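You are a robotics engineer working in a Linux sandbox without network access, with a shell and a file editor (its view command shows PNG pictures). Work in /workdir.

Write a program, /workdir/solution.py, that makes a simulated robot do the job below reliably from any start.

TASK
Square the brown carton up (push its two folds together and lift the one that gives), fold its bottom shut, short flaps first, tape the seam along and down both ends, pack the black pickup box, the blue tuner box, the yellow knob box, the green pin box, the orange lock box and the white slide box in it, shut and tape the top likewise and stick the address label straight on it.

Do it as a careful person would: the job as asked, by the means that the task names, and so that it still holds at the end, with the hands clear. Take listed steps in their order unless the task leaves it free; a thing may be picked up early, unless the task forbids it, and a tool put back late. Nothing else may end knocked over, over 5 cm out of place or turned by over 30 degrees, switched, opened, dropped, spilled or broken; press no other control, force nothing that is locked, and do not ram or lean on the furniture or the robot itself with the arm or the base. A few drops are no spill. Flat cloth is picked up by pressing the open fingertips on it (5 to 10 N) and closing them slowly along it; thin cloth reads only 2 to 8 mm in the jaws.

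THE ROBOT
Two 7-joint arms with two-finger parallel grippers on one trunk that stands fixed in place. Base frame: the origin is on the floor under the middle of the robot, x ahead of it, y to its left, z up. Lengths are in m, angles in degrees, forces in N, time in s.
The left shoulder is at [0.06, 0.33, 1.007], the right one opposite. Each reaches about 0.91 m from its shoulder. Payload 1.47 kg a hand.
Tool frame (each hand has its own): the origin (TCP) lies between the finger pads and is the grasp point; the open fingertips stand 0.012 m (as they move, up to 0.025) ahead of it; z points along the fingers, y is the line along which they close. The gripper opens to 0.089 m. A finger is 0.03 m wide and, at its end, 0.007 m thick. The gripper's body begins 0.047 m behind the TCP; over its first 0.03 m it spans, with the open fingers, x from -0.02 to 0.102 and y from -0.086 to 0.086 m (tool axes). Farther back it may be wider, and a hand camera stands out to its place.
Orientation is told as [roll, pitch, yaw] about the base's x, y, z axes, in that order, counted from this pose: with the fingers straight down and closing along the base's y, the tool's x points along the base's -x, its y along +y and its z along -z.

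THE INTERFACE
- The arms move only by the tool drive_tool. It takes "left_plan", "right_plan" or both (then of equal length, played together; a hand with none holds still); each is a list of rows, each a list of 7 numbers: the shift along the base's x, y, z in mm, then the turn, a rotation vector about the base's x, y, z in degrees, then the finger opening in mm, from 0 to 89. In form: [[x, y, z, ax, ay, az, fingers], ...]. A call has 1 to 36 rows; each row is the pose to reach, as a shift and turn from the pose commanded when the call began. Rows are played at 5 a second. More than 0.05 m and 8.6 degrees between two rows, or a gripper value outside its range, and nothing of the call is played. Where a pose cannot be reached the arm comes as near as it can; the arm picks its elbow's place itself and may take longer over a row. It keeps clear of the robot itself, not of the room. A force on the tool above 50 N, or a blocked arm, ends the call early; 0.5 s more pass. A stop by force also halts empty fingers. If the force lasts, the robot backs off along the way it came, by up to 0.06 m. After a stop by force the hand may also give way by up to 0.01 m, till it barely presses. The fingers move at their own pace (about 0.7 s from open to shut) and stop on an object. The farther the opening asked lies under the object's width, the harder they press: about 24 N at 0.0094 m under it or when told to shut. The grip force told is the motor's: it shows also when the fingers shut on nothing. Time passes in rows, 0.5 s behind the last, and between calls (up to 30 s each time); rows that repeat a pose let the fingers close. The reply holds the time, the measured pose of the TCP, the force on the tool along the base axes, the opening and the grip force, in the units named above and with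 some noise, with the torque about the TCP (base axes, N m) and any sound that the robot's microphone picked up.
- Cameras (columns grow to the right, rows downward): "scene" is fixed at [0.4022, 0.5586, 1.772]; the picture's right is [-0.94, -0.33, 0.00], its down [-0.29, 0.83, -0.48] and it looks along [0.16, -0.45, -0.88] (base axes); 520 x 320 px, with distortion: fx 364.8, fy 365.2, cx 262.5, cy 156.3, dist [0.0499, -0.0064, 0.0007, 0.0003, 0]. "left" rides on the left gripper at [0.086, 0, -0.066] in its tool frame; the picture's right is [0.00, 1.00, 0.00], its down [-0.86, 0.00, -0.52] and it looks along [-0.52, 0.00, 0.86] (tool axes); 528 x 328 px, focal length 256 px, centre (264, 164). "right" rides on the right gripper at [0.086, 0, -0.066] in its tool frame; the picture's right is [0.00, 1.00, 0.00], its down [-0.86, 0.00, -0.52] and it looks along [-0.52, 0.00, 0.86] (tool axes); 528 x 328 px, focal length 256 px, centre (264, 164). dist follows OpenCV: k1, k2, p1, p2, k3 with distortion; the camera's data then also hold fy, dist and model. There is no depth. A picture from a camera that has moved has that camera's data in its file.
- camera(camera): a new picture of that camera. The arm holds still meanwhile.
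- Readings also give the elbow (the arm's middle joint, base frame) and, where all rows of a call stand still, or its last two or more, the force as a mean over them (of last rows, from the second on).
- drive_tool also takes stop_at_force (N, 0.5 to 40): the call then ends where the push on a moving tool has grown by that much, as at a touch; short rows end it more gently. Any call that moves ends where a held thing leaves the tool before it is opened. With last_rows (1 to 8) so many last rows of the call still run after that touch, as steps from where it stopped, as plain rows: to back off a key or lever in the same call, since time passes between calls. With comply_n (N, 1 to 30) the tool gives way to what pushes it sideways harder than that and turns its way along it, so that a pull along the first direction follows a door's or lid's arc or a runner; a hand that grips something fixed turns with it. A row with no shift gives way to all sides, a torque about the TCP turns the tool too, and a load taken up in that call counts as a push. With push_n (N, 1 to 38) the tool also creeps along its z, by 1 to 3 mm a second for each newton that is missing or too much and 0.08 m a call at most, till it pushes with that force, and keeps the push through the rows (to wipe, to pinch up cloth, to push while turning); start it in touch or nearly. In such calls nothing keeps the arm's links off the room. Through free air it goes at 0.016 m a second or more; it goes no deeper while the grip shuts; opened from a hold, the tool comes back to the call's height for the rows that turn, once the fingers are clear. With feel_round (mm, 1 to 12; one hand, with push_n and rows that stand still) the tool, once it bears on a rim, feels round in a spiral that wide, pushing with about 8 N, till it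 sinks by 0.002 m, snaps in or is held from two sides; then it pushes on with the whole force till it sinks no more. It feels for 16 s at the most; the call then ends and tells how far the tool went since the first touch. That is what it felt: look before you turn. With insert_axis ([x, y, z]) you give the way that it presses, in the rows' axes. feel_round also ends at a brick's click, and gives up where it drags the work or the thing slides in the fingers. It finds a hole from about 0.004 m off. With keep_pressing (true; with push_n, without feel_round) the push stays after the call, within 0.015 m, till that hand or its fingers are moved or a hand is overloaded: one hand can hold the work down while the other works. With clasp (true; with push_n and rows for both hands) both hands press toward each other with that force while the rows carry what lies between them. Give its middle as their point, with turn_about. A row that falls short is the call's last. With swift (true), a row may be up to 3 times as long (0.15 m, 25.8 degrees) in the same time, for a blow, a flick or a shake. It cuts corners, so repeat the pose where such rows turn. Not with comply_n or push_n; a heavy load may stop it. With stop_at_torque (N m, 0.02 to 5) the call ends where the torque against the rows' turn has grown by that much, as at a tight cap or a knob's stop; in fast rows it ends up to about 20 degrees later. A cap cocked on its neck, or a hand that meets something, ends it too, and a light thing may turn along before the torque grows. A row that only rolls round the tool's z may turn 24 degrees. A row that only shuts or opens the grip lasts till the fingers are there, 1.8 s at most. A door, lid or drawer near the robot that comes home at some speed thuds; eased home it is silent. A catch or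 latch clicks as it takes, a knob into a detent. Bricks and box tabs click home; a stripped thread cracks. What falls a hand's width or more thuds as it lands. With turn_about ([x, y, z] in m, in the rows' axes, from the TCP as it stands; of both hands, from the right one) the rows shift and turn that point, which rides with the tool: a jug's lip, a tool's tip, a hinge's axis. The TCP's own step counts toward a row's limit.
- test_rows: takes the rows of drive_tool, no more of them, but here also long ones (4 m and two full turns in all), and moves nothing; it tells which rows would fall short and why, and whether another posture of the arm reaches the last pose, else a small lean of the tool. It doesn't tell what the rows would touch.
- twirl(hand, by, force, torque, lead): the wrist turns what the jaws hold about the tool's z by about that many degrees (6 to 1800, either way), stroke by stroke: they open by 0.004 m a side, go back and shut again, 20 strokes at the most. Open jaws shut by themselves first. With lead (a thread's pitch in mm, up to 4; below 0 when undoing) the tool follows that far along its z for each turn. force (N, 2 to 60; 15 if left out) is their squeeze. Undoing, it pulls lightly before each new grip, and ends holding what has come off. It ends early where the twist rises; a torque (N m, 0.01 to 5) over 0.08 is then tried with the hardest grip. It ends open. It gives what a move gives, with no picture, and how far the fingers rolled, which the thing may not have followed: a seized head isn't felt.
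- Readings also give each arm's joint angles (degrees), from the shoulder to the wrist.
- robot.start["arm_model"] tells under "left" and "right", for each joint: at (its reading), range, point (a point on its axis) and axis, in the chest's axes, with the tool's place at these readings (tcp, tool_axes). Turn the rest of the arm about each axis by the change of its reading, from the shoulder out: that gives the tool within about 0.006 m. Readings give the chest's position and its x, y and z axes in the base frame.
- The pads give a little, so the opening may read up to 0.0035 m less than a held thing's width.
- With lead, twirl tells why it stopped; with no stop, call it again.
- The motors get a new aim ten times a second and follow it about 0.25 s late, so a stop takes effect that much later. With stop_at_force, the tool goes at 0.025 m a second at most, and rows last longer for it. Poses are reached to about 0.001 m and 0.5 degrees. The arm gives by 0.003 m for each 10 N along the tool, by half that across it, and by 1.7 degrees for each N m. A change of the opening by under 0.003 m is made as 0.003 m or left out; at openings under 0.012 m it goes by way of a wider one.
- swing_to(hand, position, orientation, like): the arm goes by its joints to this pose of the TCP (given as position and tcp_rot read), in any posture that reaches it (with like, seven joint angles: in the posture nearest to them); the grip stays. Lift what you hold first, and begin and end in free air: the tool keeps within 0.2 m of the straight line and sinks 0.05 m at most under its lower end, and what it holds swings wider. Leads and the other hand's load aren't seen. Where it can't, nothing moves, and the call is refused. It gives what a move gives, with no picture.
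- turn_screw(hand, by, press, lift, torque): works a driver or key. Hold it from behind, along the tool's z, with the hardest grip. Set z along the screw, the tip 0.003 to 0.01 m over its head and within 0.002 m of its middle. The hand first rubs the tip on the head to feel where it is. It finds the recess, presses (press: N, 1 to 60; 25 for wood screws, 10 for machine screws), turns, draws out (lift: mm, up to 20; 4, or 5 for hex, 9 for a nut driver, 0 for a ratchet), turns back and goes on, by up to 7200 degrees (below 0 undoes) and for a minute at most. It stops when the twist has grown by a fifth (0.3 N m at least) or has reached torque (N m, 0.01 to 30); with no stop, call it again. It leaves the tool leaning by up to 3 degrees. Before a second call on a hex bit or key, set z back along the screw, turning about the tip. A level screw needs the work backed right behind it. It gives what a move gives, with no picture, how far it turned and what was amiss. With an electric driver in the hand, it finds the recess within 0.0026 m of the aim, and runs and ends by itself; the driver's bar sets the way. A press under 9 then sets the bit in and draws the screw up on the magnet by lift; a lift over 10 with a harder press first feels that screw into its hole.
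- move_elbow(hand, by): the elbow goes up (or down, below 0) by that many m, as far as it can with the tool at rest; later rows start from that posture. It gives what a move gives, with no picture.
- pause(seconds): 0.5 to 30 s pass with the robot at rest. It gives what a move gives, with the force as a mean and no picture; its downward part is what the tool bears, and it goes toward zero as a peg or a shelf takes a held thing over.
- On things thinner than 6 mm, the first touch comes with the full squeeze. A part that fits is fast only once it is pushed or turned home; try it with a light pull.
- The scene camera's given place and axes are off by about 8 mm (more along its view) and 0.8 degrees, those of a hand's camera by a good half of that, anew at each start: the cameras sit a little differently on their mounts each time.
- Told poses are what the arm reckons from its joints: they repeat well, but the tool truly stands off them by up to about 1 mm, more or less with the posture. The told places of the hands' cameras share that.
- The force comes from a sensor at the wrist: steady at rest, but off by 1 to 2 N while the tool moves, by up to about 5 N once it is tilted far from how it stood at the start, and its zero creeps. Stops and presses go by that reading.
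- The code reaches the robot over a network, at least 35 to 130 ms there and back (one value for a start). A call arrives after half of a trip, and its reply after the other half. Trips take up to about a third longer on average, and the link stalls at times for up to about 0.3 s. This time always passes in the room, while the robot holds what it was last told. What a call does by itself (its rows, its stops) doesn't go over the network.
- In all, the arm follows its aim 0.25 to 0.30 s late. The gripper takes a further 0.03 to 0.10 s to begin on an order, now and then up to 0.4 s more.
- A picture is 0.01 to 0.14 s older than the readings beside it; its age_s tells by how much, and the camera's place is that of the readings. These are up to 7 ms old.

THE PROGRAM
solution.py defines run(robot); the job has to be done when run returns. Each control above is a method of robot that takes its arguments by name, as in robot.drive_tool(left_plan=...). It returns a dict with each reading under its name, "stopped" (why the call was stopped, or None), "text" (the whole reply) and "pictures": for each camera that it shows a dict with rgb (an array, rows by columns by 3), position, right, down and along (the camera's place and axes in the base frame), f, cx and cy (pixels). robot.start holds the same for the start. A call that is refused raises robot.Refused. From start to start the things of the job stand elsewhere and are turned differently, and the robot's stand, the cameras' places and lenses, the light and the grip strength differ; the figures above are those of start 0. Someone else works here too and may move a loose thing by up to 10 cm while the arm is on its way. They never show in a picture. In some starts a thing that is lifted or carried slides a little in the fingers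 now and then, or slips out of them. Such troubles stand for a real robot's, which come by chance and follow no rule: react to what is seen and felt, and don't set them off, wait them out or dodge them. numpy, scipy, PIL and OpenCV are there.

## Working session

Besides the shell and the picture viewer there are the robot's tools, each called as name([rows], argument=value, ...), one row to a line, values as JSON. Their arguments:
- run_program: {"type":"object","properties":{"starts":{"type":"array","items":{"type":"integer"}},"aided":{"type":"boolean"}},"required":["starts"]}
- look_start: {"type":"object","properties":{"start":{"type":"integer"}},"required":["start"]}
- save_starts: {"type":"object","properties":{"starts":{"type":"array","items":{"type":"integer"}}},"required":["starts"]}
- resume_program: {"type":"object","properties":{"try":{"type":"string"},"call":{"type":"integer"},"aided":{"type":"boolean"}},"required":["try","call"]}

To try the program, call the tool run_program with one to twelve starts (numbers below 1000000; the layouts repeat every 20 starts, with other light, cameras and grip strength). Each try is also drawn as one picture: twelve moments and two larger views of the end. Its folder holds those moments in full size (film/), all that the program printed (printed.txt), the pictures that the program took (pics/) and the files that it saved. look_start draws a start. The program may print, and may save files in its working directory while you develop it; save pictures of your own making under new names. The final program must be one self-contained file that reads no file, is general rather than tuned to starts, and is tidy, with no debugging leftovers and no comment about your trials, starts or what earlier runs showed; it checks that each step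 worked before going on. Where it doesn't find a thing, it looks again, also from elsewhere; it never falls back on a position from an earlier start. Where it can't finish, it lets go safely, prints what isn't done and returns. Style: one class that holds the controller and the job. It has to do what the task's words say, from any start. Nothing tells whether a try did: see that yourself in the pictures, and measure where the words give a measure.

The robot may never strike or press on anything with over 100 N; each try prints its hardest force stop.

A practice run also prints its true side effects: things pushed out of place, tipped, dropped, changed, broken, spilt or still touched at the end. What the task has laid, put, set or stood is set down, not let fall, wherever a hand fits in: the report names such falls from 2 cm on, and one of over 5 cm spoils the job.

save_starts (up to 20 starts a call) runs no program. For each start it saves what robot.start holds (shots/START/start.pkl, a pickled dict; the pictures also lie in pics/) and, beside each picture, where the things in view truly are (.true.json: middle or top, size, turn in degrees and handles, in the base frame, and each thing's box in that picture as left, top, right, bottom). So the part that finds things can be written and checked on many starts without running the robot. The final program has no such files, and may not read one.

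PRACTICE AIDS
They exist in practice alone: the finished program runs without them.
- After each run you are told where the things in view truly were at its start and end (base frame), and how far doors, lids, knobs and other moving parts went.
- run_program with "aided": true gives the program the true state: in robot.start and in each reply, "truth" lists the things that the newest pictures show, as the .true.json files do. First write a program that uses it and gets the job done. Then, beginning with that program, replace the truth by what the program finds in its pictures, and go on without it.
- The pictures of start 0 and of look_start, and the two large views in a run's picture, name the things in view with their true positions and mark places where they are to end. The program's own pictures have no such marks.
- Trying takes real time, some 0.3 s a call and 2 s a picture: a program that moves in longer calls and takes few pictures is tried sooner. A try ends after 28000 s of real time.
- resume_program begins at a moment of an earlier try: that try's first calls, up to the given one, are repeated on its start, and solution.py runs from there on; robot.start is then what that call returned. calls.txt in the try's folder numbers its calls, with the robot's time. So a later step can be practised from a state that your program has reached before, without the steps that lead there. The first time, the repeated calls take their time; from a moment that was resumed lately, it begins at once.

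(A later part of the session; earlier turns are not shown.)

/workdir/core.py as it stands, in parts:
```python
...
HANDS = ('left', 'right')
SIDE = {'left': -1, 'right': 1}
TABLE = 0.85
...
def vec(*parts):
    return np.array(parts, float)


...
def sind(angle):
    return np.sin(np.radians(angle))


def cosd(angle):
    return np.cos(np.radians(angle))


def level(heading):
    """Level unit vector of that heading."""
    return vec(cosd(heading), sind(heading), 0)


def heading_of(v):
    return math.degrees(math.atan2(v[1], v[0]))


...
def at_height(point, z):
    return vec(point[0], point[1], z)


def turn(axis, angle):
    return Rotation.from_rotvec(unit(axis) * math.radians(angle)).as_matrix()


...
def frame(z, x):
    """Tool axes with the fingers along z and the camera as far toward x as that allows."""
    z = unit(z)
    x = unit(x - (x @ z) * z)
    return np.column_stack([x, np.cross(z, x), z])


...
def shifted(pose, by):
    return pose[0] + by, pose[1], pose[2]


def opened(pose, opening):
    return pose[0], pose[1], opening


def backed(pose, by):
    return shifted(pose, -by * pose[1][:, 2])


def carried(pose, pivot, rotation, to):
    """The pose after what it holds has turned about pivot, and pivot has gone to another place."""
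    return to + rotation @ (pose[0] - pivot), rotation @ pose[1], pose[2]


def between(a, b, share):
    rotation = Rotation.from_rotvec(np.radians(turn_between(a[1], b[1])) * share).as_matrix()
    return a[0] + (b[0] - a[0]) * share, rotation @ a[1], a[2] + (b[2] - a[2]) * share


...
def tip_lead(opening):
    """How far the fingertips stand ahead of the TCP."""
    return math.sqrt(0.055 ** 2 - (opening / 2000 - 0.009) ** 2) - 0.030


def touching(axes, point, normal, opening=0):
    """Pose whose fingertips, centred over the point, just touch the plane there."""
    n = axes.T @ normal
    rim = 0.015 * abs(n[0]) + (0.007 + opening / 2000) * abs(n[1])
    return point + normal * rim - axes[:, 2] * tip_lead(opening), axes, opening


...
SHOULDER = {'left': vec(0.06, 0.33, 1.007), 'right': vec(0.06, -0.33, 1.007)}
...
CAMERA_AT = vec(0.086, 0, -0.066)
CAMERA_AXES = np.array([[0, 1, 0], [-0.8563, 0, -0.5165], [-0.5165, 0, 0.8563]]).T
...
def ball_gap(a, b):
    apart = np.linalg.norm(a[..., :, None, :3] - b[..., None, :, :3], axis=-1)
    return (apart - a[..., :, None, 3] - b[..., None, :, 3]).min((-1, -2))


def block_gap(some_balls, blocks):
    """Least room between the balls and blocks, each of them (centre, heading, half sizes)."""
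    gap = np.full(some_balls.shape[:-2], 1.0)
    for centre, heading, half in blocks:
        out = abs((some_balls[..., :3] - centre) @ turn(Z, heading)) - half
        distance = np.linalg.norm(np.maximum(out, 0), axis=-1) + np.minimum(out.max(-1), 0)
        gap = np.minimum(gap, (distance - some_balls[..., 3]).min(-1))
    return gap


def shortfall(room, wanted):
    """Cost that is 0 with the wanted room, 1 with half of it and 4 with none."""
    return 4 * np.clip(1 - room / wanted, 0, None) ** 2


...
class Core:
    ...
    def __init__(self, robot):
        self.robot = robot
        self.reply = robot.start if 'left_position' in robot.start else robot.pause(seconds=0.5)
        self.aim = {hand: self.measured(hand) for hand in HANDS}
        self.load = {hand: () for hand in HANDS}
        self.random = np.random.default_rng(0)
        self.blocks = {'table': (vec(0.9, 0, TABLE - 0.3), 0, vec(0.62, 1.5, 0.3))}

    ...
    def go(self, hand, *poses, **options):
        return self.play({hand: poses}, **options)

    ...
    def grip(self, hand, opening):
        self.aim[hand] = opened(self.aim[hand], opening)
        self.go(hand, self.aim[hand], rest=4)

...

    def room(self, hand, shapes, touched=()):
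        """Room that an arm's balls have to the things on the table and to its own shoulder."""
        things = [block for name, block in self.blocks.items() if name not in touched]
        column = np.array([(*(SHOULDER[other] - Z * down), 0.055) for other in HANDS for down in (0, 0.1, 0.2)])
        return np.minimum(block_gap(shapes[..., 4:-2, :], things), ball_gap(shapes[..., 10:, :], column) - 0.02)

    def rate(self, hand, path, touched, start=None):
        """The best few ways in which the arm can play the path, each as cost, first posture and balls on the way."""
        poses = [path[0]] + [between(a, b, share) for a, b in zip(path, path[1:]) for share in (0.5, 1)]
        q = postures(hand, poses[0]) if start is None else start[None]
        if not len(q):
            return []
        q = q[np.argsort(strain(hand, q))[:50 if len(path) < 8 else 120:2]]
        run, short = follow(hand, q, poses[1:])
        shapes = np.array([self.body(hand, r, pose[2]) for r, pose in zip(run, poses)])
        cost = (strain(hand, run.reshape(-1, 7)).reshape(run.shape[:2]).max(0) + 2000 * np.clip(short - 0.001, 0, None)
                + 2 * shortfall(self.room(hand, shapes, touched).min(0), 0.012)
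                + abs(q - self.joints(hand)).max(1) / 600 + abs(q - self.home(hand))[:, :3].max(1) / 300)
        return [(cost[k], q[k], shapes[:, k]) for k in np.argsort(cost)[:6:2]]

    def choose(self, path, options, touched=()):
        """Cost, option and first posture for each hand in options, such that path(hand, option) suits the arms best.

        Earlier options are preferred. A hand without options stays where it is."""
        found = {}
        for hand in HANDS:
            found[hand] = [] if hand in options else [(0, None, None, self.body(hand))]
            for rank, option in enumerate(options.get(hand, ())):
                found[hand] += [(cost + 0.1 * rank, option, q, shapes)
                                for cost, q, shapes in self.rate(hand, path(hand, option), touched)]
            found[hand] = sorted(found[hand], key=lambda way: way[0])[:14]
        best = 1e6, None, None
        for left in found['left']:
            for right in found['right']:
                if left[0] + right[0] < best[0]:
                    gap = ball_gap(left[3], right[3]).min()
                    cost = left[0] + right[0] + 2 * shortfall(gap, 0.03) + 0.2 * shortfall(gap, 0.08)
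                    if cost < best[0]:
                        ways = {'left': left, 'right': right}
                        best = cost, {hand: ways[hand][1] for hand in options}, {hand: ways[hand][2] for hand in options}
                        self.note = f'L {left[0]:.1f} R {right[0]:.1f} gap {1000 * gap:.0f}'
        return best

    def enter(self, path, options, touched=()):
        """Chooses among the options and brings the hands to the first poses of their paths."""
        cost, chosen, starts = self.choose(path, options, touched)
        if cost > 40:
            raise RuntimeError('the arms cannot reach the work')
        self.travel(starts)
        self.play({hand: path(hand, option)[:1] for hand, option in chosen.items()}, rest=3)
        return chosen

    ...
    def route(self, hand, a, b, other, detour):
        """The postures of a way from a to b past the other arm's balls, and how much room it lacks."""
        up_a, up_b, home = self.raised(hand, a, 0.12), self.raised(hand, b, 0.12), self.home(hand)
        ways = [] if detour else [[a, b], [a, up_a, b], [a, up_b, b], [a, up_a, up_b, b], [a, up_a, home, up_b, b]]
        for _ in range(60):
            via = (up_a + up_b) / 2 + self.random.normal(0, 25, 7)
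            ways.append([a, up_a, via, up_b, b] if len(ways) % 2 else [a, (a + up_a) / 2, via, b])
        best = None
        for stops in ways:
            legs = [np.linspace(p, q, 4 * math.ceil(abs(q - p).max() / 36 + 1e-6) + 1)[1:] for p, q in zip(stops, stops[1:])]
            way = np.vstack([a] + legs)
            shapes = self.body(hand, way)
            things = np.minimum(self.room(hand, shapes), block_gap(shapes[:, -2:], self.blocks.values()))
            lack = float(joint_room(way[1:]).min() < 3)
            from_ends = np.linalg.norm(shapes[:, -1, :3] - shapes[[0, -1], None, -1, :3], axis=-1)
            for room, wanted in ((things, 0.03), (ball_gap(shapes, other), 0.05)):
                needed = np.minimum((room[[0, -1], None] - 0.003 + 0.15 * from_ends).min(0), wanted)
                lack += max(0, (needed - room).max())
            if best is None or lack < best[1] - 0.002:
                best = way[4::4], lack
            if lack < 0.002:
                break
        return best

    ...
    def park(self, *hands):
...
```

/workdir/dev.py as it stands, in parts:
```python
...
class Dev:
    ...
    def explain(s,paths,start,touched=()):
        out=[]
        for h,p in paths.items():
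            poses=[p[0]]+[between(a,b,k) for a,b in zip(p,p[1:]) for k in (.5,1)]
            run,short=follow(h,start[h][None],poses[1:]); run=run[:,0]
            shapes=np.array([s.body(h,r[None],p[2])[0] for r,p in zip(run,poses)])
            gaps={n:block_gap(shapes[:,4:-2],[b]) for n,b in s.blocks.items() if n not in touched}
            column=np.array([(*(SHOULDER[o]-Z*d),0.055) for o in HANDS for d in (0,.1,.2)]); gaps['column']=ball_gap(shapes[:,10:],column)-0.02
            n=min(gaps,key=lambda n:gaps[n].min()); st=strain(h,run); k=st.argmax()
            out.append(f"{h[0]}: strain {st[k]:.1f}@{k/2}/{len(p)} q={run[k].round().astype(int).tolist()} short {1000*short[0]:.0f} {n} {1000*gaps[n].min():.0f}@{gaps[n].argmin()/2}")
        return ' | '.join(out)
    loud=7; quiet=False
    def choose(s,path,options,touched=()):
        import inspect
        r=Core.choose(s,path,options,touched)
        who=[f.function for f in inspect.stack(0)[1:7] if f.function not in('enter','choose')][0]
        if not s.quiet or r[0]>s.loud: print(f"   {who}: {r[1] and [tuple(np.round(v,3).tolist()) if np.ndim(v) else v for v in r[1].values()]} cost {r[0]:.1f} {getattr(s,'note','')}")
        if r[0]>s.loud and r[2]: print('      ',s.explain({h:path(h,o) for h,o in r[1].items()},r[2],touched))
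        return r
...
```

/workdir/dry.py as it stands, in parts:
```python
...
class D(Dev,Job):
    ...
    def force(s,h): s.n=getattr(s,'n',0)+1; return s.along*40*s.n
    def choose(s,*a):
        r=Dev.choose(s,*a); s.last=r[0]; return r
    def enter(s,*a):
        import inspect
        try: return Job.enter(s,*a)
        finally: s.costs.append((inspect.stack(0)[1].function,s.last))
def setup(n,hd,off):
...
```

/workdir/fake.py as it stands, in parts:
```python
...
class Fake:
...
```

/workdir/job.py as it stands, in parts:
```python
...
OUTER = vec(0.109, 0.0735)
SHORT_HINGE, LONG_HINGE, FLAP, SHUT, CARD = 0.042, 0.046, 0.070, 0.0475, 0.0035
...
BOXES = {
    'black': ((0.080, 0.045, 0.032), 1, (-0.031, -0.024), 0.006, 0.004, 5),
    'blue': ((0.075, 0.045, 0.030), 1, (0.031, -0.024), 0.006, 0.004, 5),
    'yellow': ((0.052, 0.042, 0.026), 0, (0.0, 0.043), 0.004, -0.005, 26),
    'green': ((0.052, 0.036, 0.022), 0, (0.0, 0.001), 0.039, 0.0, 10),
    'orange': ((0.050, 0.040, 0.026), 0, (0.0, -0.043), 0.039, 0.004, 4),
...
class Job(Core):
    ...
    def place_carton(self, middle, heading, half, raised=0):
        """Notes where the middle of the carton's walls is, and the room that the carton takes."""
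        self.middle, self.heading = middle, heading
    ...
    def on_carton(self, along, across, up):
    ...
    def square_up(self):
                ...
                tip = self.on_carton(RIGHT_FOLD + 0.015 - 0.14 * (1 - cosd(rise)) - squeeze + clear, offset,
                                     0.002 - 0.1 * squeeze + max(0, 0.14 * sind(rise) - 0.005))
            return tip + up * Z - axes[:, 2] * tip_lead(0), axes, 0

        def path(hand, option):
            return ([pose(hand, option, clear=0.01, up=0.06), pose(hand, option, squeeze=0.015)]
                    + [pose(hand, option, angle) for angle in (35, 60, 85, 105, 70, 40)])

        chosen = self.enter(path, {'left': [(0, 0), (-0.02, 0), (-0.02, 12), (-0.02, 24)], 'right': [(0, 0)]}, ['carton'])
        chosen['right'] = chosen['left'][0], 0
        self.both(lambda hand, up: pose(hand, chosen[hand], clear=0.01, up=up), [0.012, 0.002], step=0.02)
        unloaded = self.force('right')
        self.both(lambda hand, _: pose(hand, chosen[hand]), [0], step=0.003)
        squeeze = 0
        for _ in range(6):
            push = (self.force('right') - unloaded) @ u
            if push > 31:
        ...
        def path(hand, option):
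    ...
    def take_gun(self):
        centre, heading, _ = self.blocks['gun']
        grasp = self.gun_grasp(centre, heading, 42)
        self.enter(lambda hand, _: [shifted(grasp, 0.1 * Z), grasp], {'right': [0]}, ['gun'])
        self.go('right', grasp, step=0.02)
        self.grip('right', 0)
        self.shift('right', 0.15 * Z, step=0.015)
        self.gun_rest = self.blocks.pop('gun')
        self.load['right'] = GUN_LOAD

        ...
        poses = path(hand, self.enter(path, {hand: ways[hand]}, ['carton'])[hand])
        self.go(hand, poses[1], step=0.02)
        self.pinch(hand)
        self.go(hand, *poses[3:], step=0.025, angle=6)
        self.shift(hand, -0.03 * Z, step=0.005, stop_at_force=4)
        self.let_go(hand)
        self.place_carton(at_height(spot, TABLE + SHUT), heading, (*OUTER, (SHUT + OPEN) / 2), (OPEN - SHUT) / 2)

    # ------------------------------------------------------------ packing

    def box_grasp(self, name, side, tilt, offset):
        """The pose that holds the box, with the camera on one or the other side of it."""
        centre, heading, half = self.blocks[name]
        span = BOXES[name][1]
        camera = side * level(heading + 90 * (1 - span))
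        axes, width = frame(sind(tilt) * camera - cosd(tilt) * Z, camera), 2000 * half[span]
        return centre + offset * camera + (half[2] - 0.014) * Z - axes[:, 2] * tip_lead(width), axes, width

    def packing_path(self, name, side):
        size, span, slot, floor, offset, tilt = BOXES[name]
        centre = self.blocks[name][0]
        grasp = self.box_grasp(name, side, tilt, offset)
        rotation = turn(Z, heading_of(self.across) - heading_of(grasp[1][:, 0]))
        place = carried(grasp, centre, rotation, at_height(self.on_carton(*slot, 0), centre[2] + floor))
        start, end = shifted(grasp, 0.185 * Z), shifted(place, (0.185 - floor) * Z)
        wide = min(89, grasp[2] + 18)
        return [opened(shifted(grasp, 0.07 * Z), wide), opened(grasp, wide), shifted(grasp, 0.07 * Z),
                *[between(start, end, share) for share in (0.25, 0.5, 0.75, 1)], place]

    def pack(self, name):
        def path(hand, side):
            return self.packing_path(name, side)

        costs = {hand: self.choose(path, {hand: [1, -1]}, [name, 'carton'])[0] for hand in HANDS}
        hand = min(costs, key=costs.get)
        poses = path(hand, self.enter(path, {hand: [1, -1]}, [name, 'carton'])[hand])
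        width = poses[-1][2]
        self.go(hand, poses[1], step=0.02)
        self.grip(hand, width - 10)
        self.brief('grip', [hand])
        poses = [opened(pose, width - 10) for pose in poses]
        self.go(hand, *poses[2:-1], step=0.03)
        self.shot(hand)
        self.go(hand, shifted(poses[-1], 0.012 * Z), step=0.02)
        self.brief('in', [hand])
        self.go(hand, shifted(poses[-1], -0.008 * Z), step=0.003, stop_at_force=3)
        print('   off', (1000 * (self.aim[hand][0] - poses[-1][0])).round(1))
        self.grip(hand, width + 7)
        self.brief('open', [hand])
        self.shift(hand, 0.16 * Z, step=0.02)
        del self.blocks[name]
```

View /workdir/v/m.png

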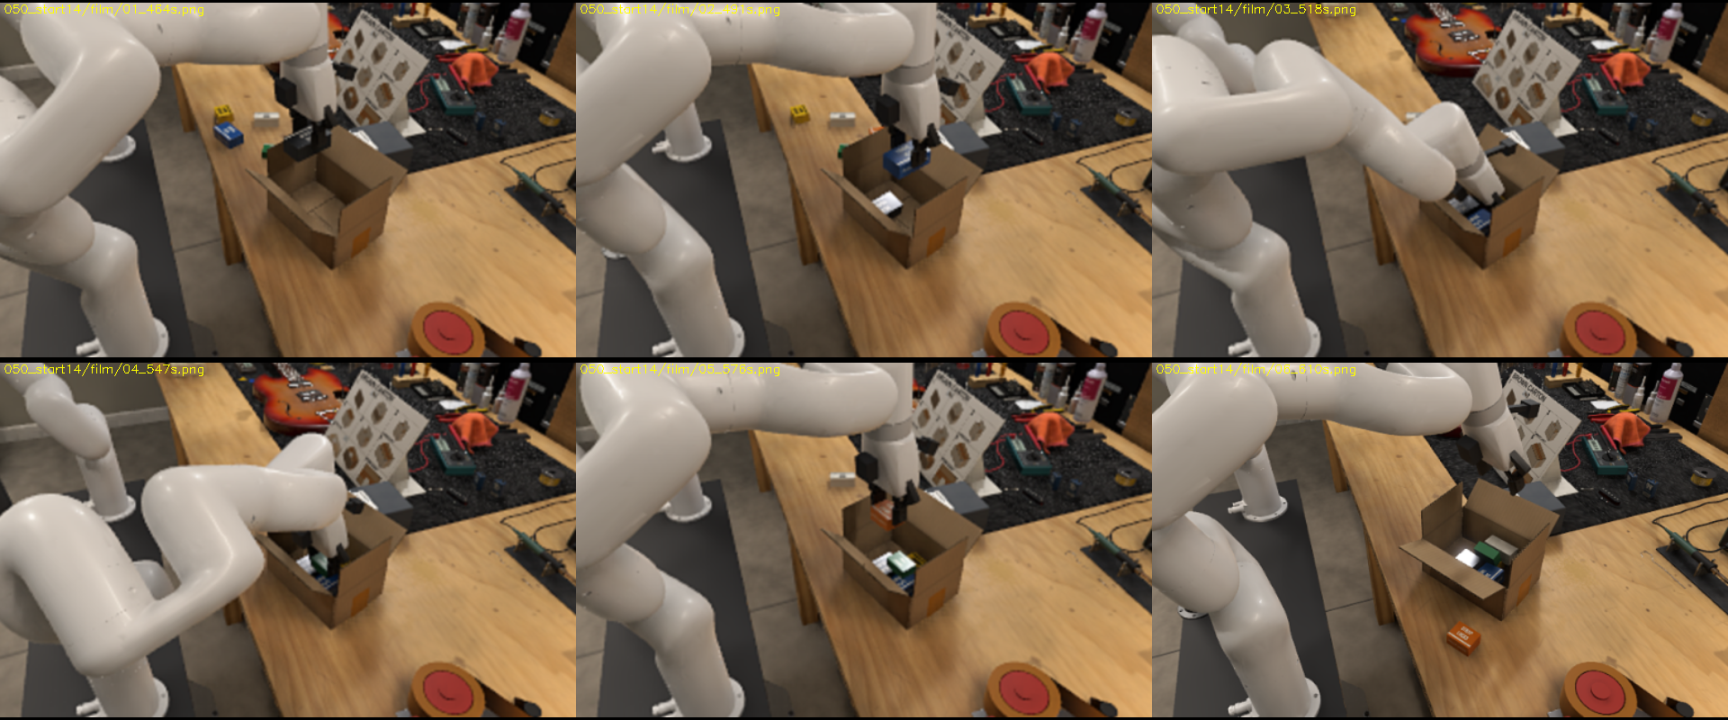

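```bash
cd /workdir; cat geo.py | head -30; cat runs/048_start14/pics/337_left.json; python3 -c "
import cv2,scipy; print(cv2.__version__,scipy.__version__,hasattr(cv2,'SIFT_create'))"; cat > /tmp/v.py <<'E'
import sys; sys.path.insert(0,'/workdir')
from job import *
from fake import Fake
def view_pose(target, distance, azimuth, elevation, roll=0):
    along = cosd(elevation) * level(azimuth) - sind(elevation) * Z
    right = turn(along, roll) @ level(azimuth - 90)
    axes = turn(right, -8) @ np.column_stack([right, np.cross(along, right), along]) @ CAMERA_AXES.T
    return target - distance * along - axes @ CAMERA_AT, axes, 0
s=Job(Fake()); s.blocks['all']=(vec(.9,0,.95),0,vec(.6,1,.1))
for h,t in (('left',vec(.56,.08,.85)),('right',vec(.56,-.33,.85))):
  for az,el in ((0,60),(-35,60),(35,60),(-70,65),(70,65),(0,80),(-35,80)):
    print(h,az,el,[ (r,round(min([w[0] for w in s.rate(h,[view_pose(t,.48,az*-SIDE[h],el,r*-SIDE[h])],())]+[99]),1).__float__()) for r in (0,60,-60,100,-100)])
E
python3 /tmp/v.py
```

```text
import json, cv2, numpy as np
def load(path):
    p=json.load(open(path.replace('.png','.json')))
    for k in ('position','right','down','along'): p[k]=np.array(p[k])
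    p['rgb']=cv2.imread(path)[:,:,::-1].copy()
    return p
def project(pic,P):
    d=np.asarray(P,float)-pic['position']
    z=d@pic['along']; x=d@pic['right']/z; y=d@pic['down']/z
    if 'dist' in pic:
        k1,k2,p1,p2,k3=pic['dist']; r=x*x+y*y; s=1+r*(k1+r*(k2+r*k3))
        x,y=x*s+2*p1*x*y+p2*(r+2*x*x), y*s+p1*(r+2*y*y)+2*p2*x*y
    return np.stack([pic['cx']+pic['f']*x,pic['cy']+pic.get('fy',pic['f'])*y],-1)
def ray(pic,u,v):
    x=(u-pic['cx'])/pic['f']; y=(v-pic['cy'])/pic.get('fy',pic['f'])
    if 'dist' in pic:
        x,y=cv2.undistortPoints(np.array([[[x,y]]],float),np.eye(3),np.array(pic['dist']))[0,0]
    return pic['along']+x*pic['right']+y*pic['down']
def hit(pic,u,v,z):
    r=ray(pic,u,v); return pic['position']+r*(z-pic['position'][2])/r[2]
def tri(obs):
    A=np.zeros((3,3)); b=np.zeros(3)
    for pic,u,v in obs:
        r=ray(pic,u,v); r/=np.linalg.norm(r); M=np.eye(3)-np.outer(r,r); A+=M; b+=M@pic['position']
    return np.linalg.solve(A,b)
def plane(pic,o,ex,ey,a,b,res):
    """image of plane o+s*ex+t*ey; columns s in a, rows t in b"""
    s=np.arange(a[0],a[1],res); t=np.arange(b[0],b[1],res)
    P=np.asarray(o)+s[None,:,None]*np.asarray(ex)+t[:,None,None]*np.asarray(ey)
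    uv=project(pic,P).astype(np.float32)-0.5
{"position": [0.5895, -0.1322, 1.1443], "right": [0.2642, -0.8242, 0.5009], "down": [-0.8935, -0.0137, 0.4487], "along": [-0.3629, -0.5662, -0.7401], "f": 255.9, "cx": 264.0, "cy": 164.0, "age_s": 0.027}4.12.0 1.16.1 True
left 0 60 [(0, 0.8), (60, 0.5), (-60, 0.9), (100, 0.3), (-100, 1.4)]
left -35 60 [(0, 1.1), (60, 0.2), (-60, 0.7), (100, 0.2), (-100, 0.7)]
left 35 60 [(0, 0.8), (60, 0.7), (-60, 99.0), (100, 0.6), (-100, 99.0)]
left -70 65 [(0, 0.3), (60, 0.4), (-60, 0.4), (100, 2.0), (-100, 0.5)]
left 70 65 [(0, 99.0), (60, 0.7), (-60, 99.0), (100, 0.7), (-100, 99.0)]
left 0 80 [(0, 0.7), (60, 0.4), (-60, 0.8), (100, 0.4), (-100, 99.0)]
left -35 80 [(0, 0.4), (60, 0.3), (-60, 0.7), (100, 0.6), (-100, 0.8)]
right 0 60 [(0, 0.9), (60, 0.2), (-60, 0.7), (100, 0.1), (-100, 0.7)]
right -35 60 [(0, 0.2), (60, 0.2), (-60, 0.4), (100, 0.7), (-100, 0.4)]
right 35 60 [(0, 0.9), (60, 0.5), (-60, 0.9), (100, 0.3), (-100, 1.9)]
right -70 65 [(0, 0.5), (60, 99.0), (-60, 0.3), (100, 99.0), (-100, 0.3)]
right 70 65 [(0, 0.7), (60, 0.7), (-60, 99.0), (100, 0.5), (-100, 99.0)]
right 0 80 [(0, 0.3), (60, 0.2), (-60, 0.6), (100, 0.4), (-100, 0.9)]
right -35 80 [(0, 0.2), (60, 0.4), (-60, 0.4), (100, 99.0), (-100, 0.6)]
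```

```bash
cd /workdir && python3 - <<'E'
import re
s=open('core.py').read()
a=s.index("    def room(self"); b=s.index("    def rate(self")
s=s[:a]+'''    def room(self, shapes, touched=()):
        """Room that an arm's balls (poses x ... x 4) have to the shoulders and to the things on the table.

        touched tells for some things from which pose on they do not count."""
        columns = np.array([(*(SHOULDER[hand] - Z * down), 0.055) for hand in HANDS for down in (0, 0.1, 0.2)])
        room = np.minimum(ball_gap(shapes[..., 10:, :], columns) - 0.02, shapes[..., :-2, 2:].dot([1, -1]).min(-1) - TABLE)
        for name, block in self.blocks.items():
            count = 2 * touched[name] if name in touched else len(room)
            room[:count] = np.minimum(room[:count], block_gap(shapes[:count, ..., 4:, :], block))
        return room

'''+s[b:]
a=s.index("def block_gap"); b=s.index("def shortfall")
s=s[:a]+'''def block_gap(some_balls, block):
    """Least room between the balls and a block, given as centre, heading and half sizes."""
    centre, heading, half = block
    out = abs((some_balls[..., :3] - centre) @ turn(Z, heading)) - half
    distance = np.linalg.norm(np.maximum(out, 0), axis=-1) + np.minimum(out.max(-1), 0)
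    return (distance - some_balls[..., 3]).min(-1)


'''+s[b:]
s=s.replace("self.room(hand, shapes, touched)","self.room(shapes, touched)")
s=s.replace("things = np.minimum(self.room(hand, shapes), block_gap(shapes[:, -2:], self.blocks.values()))","things = self.room(shapes)")
s=s.replace("def choose(self, path, options, touched=()):","def choose(self, path, options, **touched):").replace("def enter(self, path, options, touched=()):","def enter(self, path, options, **touched):").replace("self.choose(path, options, touched)","self.choose(path, options, **touched)")
s=s.replace("self.blocks = {'table': (vec(0.9, 0, TABLE - 0.3), 0, vec(0.62, 1.5, 0.3))}","self.blocks = {}")
s=s.replace("shapes[..., :-2, 2:].dot([1, -1]).min(-1) - TABLE)","(shapes[..., 8:-2, 2] - shapes[..., 8:-2, 3]).min(-1) - TABLE)")
s=s.replace('''def touching(''','''def view_pose(target, distance, azimuth, elevation, roll=0):
    """The pose from which a hand's camera looks down on the target, and sees it clear of the shut fingers."""
    along = cosd(elevation) * level(azimuth) - sind(elevation) * Z
    right = turn(along, roll) @ level(azimuth - 90)
    axes = turn(right, -8) @ np.column_stack([right, np.cross(along, right), along]) @ CAMERA_AXES.T
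    return target - distance * along - axes @ CAMERA_AT, axes, 0


def touching(''')
open('core.py','w').write(s)

s=open('dev.py').read()
s=s.replace("gaps={n:block_gap(shapes[:,4:-2],[b]) for n,b in s.blocks.items() if n not in touched}","gaps={n:block_gap(shapes[:2*touched.get(n,99),4:],b) for n,b in s.blocks.items() if touched.get(n,99)}; gaps['table']=(shapes[:,8:-2,2]-shapes[:,8:-2,3]).min(-1)-TABLE")
s=s.replace("def choose(s,path,options,touched=()):","def choose(s,path,options,**touched):").replace("Core.choose(s,path,options,touched)","Core.choose(s,path,options,**touched)")
s=s.replace("        if not s.quiet or r[0]>s.loud: print(","        if inspect.stack(0)[1].function!='enter' and inspect.stack(0)[2].function!='enter': return r\n        if not s.quiet or r[0]>s.loud: print(")
open('dev.py','w').write(s)

s=open('job.py').read()
s=s.replace(", ['carton'])",", carton=0, flaps=0)").replace(", ['gun'])",", gun=0)")
a=s.index("    # ------------------------------------------------------------ packing")
s=s[:a]+'''    # ------------------------------------------------------------ packing

    def box_grasp(self, block, span, side, tilt, offset=0.0):
        """The pose that holds a box across one of its two level axes, with the camera on either side."""
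        centre, heading, half = block
        camera = side * level(heading + 90 * (1 - span))
        axes, width = frame(sind(tilt) * camera - cosd(tilt) * Z, camera), 2000 * half[span]
        return centre + offset * camera + (half[2] - 0.014) * Z - axes[:, 2] * tip_lead(width), axes, width

    def carrying_path(self, block, grasp, margin, to, rotation, height):
        """Poses that take up a box, carry it at that height and set it down, turned, with its centre at to."""
        place, wide = carried(grasp, block[0], turn(Z, rotation), to), min(89, grasp[2] + margin)
        start, end = shifted(grasp, height * Z), shifted(place, (height + block[0][2] - to[2]) * Z)
        return [opened(backed(grasp, 0.07), wide), opened(grasp, wide),
                *[between(start, end, share) for share in np.linspace(0, 1, 5)], place]

    def packing_path(self, name, block, side, margin):
        _, span, slot, floor, offset, tilt = BOXES[name]
        grasp = self.box_grasp(block, span, side, tilt, offset)
        to = at_height(self.on_carton(*slot, 0), TABLE + floor + block[2][2])
        return self.carrying_path(block, grasp, margin, to, heading_of(self.across) - heading_of(grasp[1][:, 0]), 0.185)

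    def best_hand(self, name, path, options, **touched):
        """The lowest cost at which a hand can take the box along the path, and that hand."""
        return min((self.choose(path, {hand: options}, **touched, **{name: 0})[0], hand) for hand in HANDS)

    def packing_way(self, name, block):
        def path(hand, option):
            return self.packing_path(name, block, *option)

        options = [(side, margin) for margin in (20, 11) for side in (1, -1)]
        return *self.best_hand(name, path, options, carton=2, flaps=2), path, options, dict(carton=2, flaps=2)

    def moving_way(self, name):
        """The way to move a box that no hand can pack from where it is to a free spot from which one can."""
        block = self.blocks[name]
        others = [other for key, other in self.blocks.items() if key != name]
        low, high = self.box_field
        spots = [vec(x, y, TABLE + block[2][2]) for x in np.arange(low[0], high[0], 0.02) for y in np.arange(low[1], high[1], 0.02)]

        def merit(spot):
            room = min(block_gap(vec(*spot, 0)[None], other) for other in others) - math.hypot(*block[2][:2])
            apart = block_gap(vec(*spot, 0)[None], self.blocks['carton'])
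            reach = max(np.linalg.norm((spot - SHOULDER[hand])[:2]) for hand in HANDS)
            return min(room, 0.03) + min(apart, 0.14) / 3 - max(reach, 0.62) / 5 if room > 0.004 else -1

        best = None
        for spot in sorted(spots, key=merit, reverse=True)[:12:3]:
            for heading in block[1] + vec(0, 45, -45, 90):
                def path(hand, option, spot=spot, heading=heading):
                    span, side, tilt, margin = option
                    return self.carrying_path(block, self.box_grasp(block, span, side, tilt), margin, spot, heading - block[1], 0.05)

                options = [(span, side, tilt, margin) for tilt, margin in ((20, 18), (40, 18), (0, 12), (55, 12))
                           for span in (1, 0) for side in (1, -1) if block[2][span] < 0.039]
                cost = self.packing_way(name, (spot, heading, block[2]))[0]
                if cost < 6:
                    moving, hand = self.best_hand(name, path, options)
                    if best is None or cost + moving < best[0]:
                        best = cost + moving, hand, path, options, {}
                    if best[0] < 5:
                        return best
        return best

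    def pack(self, name):
        way = self.packing_way(name, self.blocks[name])
        if way[0] > 6:
            moving = self.moving_way(name)
            print(f'   {name}: direct {way[0]:.1f}, relay', moving and (round(moving[0], 1), moving[1]))
            if moving and moving[0] < way[0]:
                self.carry(name, *moving[1:])
                way = self.packing_way(name, self.blocks[name])
        self.carry(name, *way[1:])
        del self.blocks[name]

    def carry(self, name, hand, path, options, touched):
        poses = path(hand, self.enter(path, {hand: options}, **touched, **{name: 0})[hand])
        width = poses[-1][2]
        self.go(hand, poses[1], step=0.02)
        self.grip(hand, width - 10)
        poses = [opened(pose, width - 10) for pose in poses]
        self.go(hand, *poses[2:-1], step=0.025)
        self.go(hand, shifted(poses[-1], 0.012 * Z), step=0.02)
        self.go(hand, shifted(poses[-1], -0.008 * Z), step=0.003, stop_at_force=3)
        self.grip(hand, width + 7)
        self.go(hand, opened(poses[-2], width + 7), step=0.02)
        centre, heading, half = self.blocks[name]
        rotation = poses[-1][1] @ poses[1][1].T
        self.blocks[name] = poses[-1][0] + rotation @ (centre - poses[1][0]), heading + heading_of(rotation[:, 0]), half
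'''
open('job.py','w').write(s)
s=open('dry.py').read()
s=s.replace("""    def choose(s,*a):
        r=Dev.choose(s,*a)""","""    def choose(s,*a,**k):
        r=Dev.choose(s,*a,**k)""").replace("def enter(s,*a):","def enter(s,*a,**k):").replace("Job.enter(s,*a)","Job.enter(s,*a,**k)")
open('dry.py','w').write(s)
E
cat > drypack.py <<'E'
from dry import *
def one(n):
    out=io.StringIO()
    with contextlib.redirect_stdout(out):
        s=setup(n,0,(0,-.135)); spot,hd=s.work_place
        for dy in np.arange(0,.056,.005):
            if np.linalg.norm((spot-Y*dy-SHOULDER['left'])[:2])<.795: p=spot-Y*dy
            elif dy==0: p=spot
        s.place_carton(at_height(p,TABLE+SHUT),hd,(*OUTER,.082),.034); s.blocks['flaps']=(at_height(p,.972),hd,vec(.105,.125,.025))
        P=np.array([s.blocks[b][0] for b in BOXES]); s.box_field=(P.min(0)-[.005,.04,0],P.max(0)+.01)
        for b in BOXES:
            s.park(*HANDS); t=time.time()
            try: s.pack(b)
            except RuntimeError as e: print('   FAIL',e)
    return n,round(p[1]-s.L[1],3),[round(float(c)) for _,c in s.costs],out.getvalue()
if __name__=='__main__':
    with Pool() as p:
        for n,dy,c,o in p.map(one,range(20)): print(n,dy,c,' '.join(l.strip() for l in o.splitlines() if 'direct' in l or 'FAIL' in l or '!!' in l))
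E
time OMP_NUM_THREADS=1 python3 drypack.py | cut -c1-250 | sed 's/np.float64//g'
```

```text
0 -0.19 [4, 1, 54, 3, 1, 34, 1, 1, 0, 1] blue: direct 79.9, relay ((2.7), 'left') FAIL the arms cannot reach the work green: direct 110.3, relay ((0.9), 'left') !! left short 4 mm, joint room 23 orange: direct 24.6, relay (np.floa
1 -0.19 [0, 65, 516, 1, 0, 0, 0, 54, 1] black: direct 451.4, relay ((1.2), 'left') FAIL the arms cannot reach the work blue: direct 516.0, relay None FAIL the arms cannot reach the work green: direct 469.6, relay ((0.9), 'right') 
2 -0.19 [0, 0, 0, 1, 2, 0, 54, 1, 40] blue: direct 211.6, relay ((1.0), 'right') orange: direct 105.9, relay ((1.0), 'left') FAIL the arms cannot reach the work white: direct 24.5, relay ((1.0), 'left') FAIL the arms can
3 -0.19 [4, 0, 78, 0, 35, 38, 115, 1] blue: direct 183.8, relay ((1.0), 'left') FAIL the arms cannot reach the work yellow: direct 22.6, relay ((1.7), 'left') !! left short 16 mm, joint room 24 !! left short 1 mm, joint room -19 !
4 -0.19 [1, 2, 1, 1, 4, 1] 
5 -0.19 [0, 1, 1, 0, 36, 0, 46, 1, 81, 0, 40] blue: direct 291.3, relay ((1.1), 'right') yellow: direct 449.5, relay ((0.8), 'left') green: direct 54.6, relay ((0.8), 'left') FAIL the arms cannot reach the work orange: d
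6 -0.19 [3, 0, 78, 0, 464, 476, 0, 40] blue: direct 393.7, relay ((0.9), 'left') FAIL the arms cannot reach the work green: direct 464.3, relay None FAIL the arms cannot reach the work orange: direct 476.3, relay None FAIL the arms cannot r
7 -0.19 [31, 1, 1, 6, 0, 0] black: direct 30.5, relay None !! left short 15 mm, joint room 14 !! left short 0 mm, joint room -25 !! left short 0 mm, joint room -27 !! left short 0 mm, joint room -27 !! left short 0 mm, joint room -27
8 -0.19 [1, 0, 0, 1, 1, 1, 46, 338, 0, 106] blue: direct 413.7, relay ((1.0), 'right') yellow: direct 45.1, relay ((1.2), 'right') green: direct 126.7, relay ((1.0), 'left') FAIL the arms cannot reach the work orange: di
9 -0.19 [1, 0, 69, 1, 0, 47, 1000000, 1, 99] blue: direct 576.8, relay ((0.9), 'left') FAIL the arms cannot reach the work green: direct 550.5, relay ((1.0), 'left') FAIL the arms cannot reach the work orange: direct 1000000.0, re
10 -0.19 [1, 1, 2, 3, 1, 1] 
11 -0.135 [0, 0, 1, 36, 2, 0, 60, 1] yellow: direct 120.4, relay ((2.0), 'left') orange: direct 542.6, relay ((0.7), 'left') FAIL the arms cannot reach the work
12 -0.135 [0, 0, 1, 47, 0, 46, 0, 56, 1] yellow: direct 60.4, relay ((1.5), 'left') FAIL the arms cannot reach the work green: direct 26.9, relay ((0.9), 'left') FAIL the arms cannot reach the work orange: direct 393.9, relay (np.
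13 -0.19 [1, 0, 0, 0, 1, 0, 0, 1] orange: direct 9.6, relay ((1.1), 'right') white: direct 18.8, relay ((1.1), 'right')
14 -0.19 [1, 1, 2, 1, 1, 1] 
15 -0.19 [0, 1, 3, 0, 46, 4, 0] green: direct 93.2, relay ((0.9), 'left') FAIL the arms cannot reach the work
16 -0.19 [0, 0, 66, 1, 1, 0, 1, 0, 1, 24] blue: direct 168.5, relay ((1.3), 'left') FAIL the arms cannot reach the work green: direct 70.5, relay ((1.2), 'right') orange: direct 67.1, relay ((1.2), 'right') white: direct
17 -0.19 [1, 0, 65, 1, 2, 0, 1] blue: direct 195.3, relay ((1.0), 'left') FAIL the arms cannot reach the work
18 -0.19 [0, 0, 65, 1, 0, 47, 1, 79, 0] blue: direct 106.8, relay ((0.8), 'left') FAIL the arms cannot reach the work green: direct 474.3, relay ((0.9), 'left') FAIL the arms cannot reach the work orange: direct 74.5, relay (np.fl
19 -0.19 [1, 0, 1, 1, 1, 0, 41, 0] blue: direct 233.3, relay ((1.5), 'right') orange: direct 35.0, relay ((1.4), 'left') FAIL the arms cannot reach the work
real	0m35.497s
user	1m9.091s
sys	0m0.409s
```

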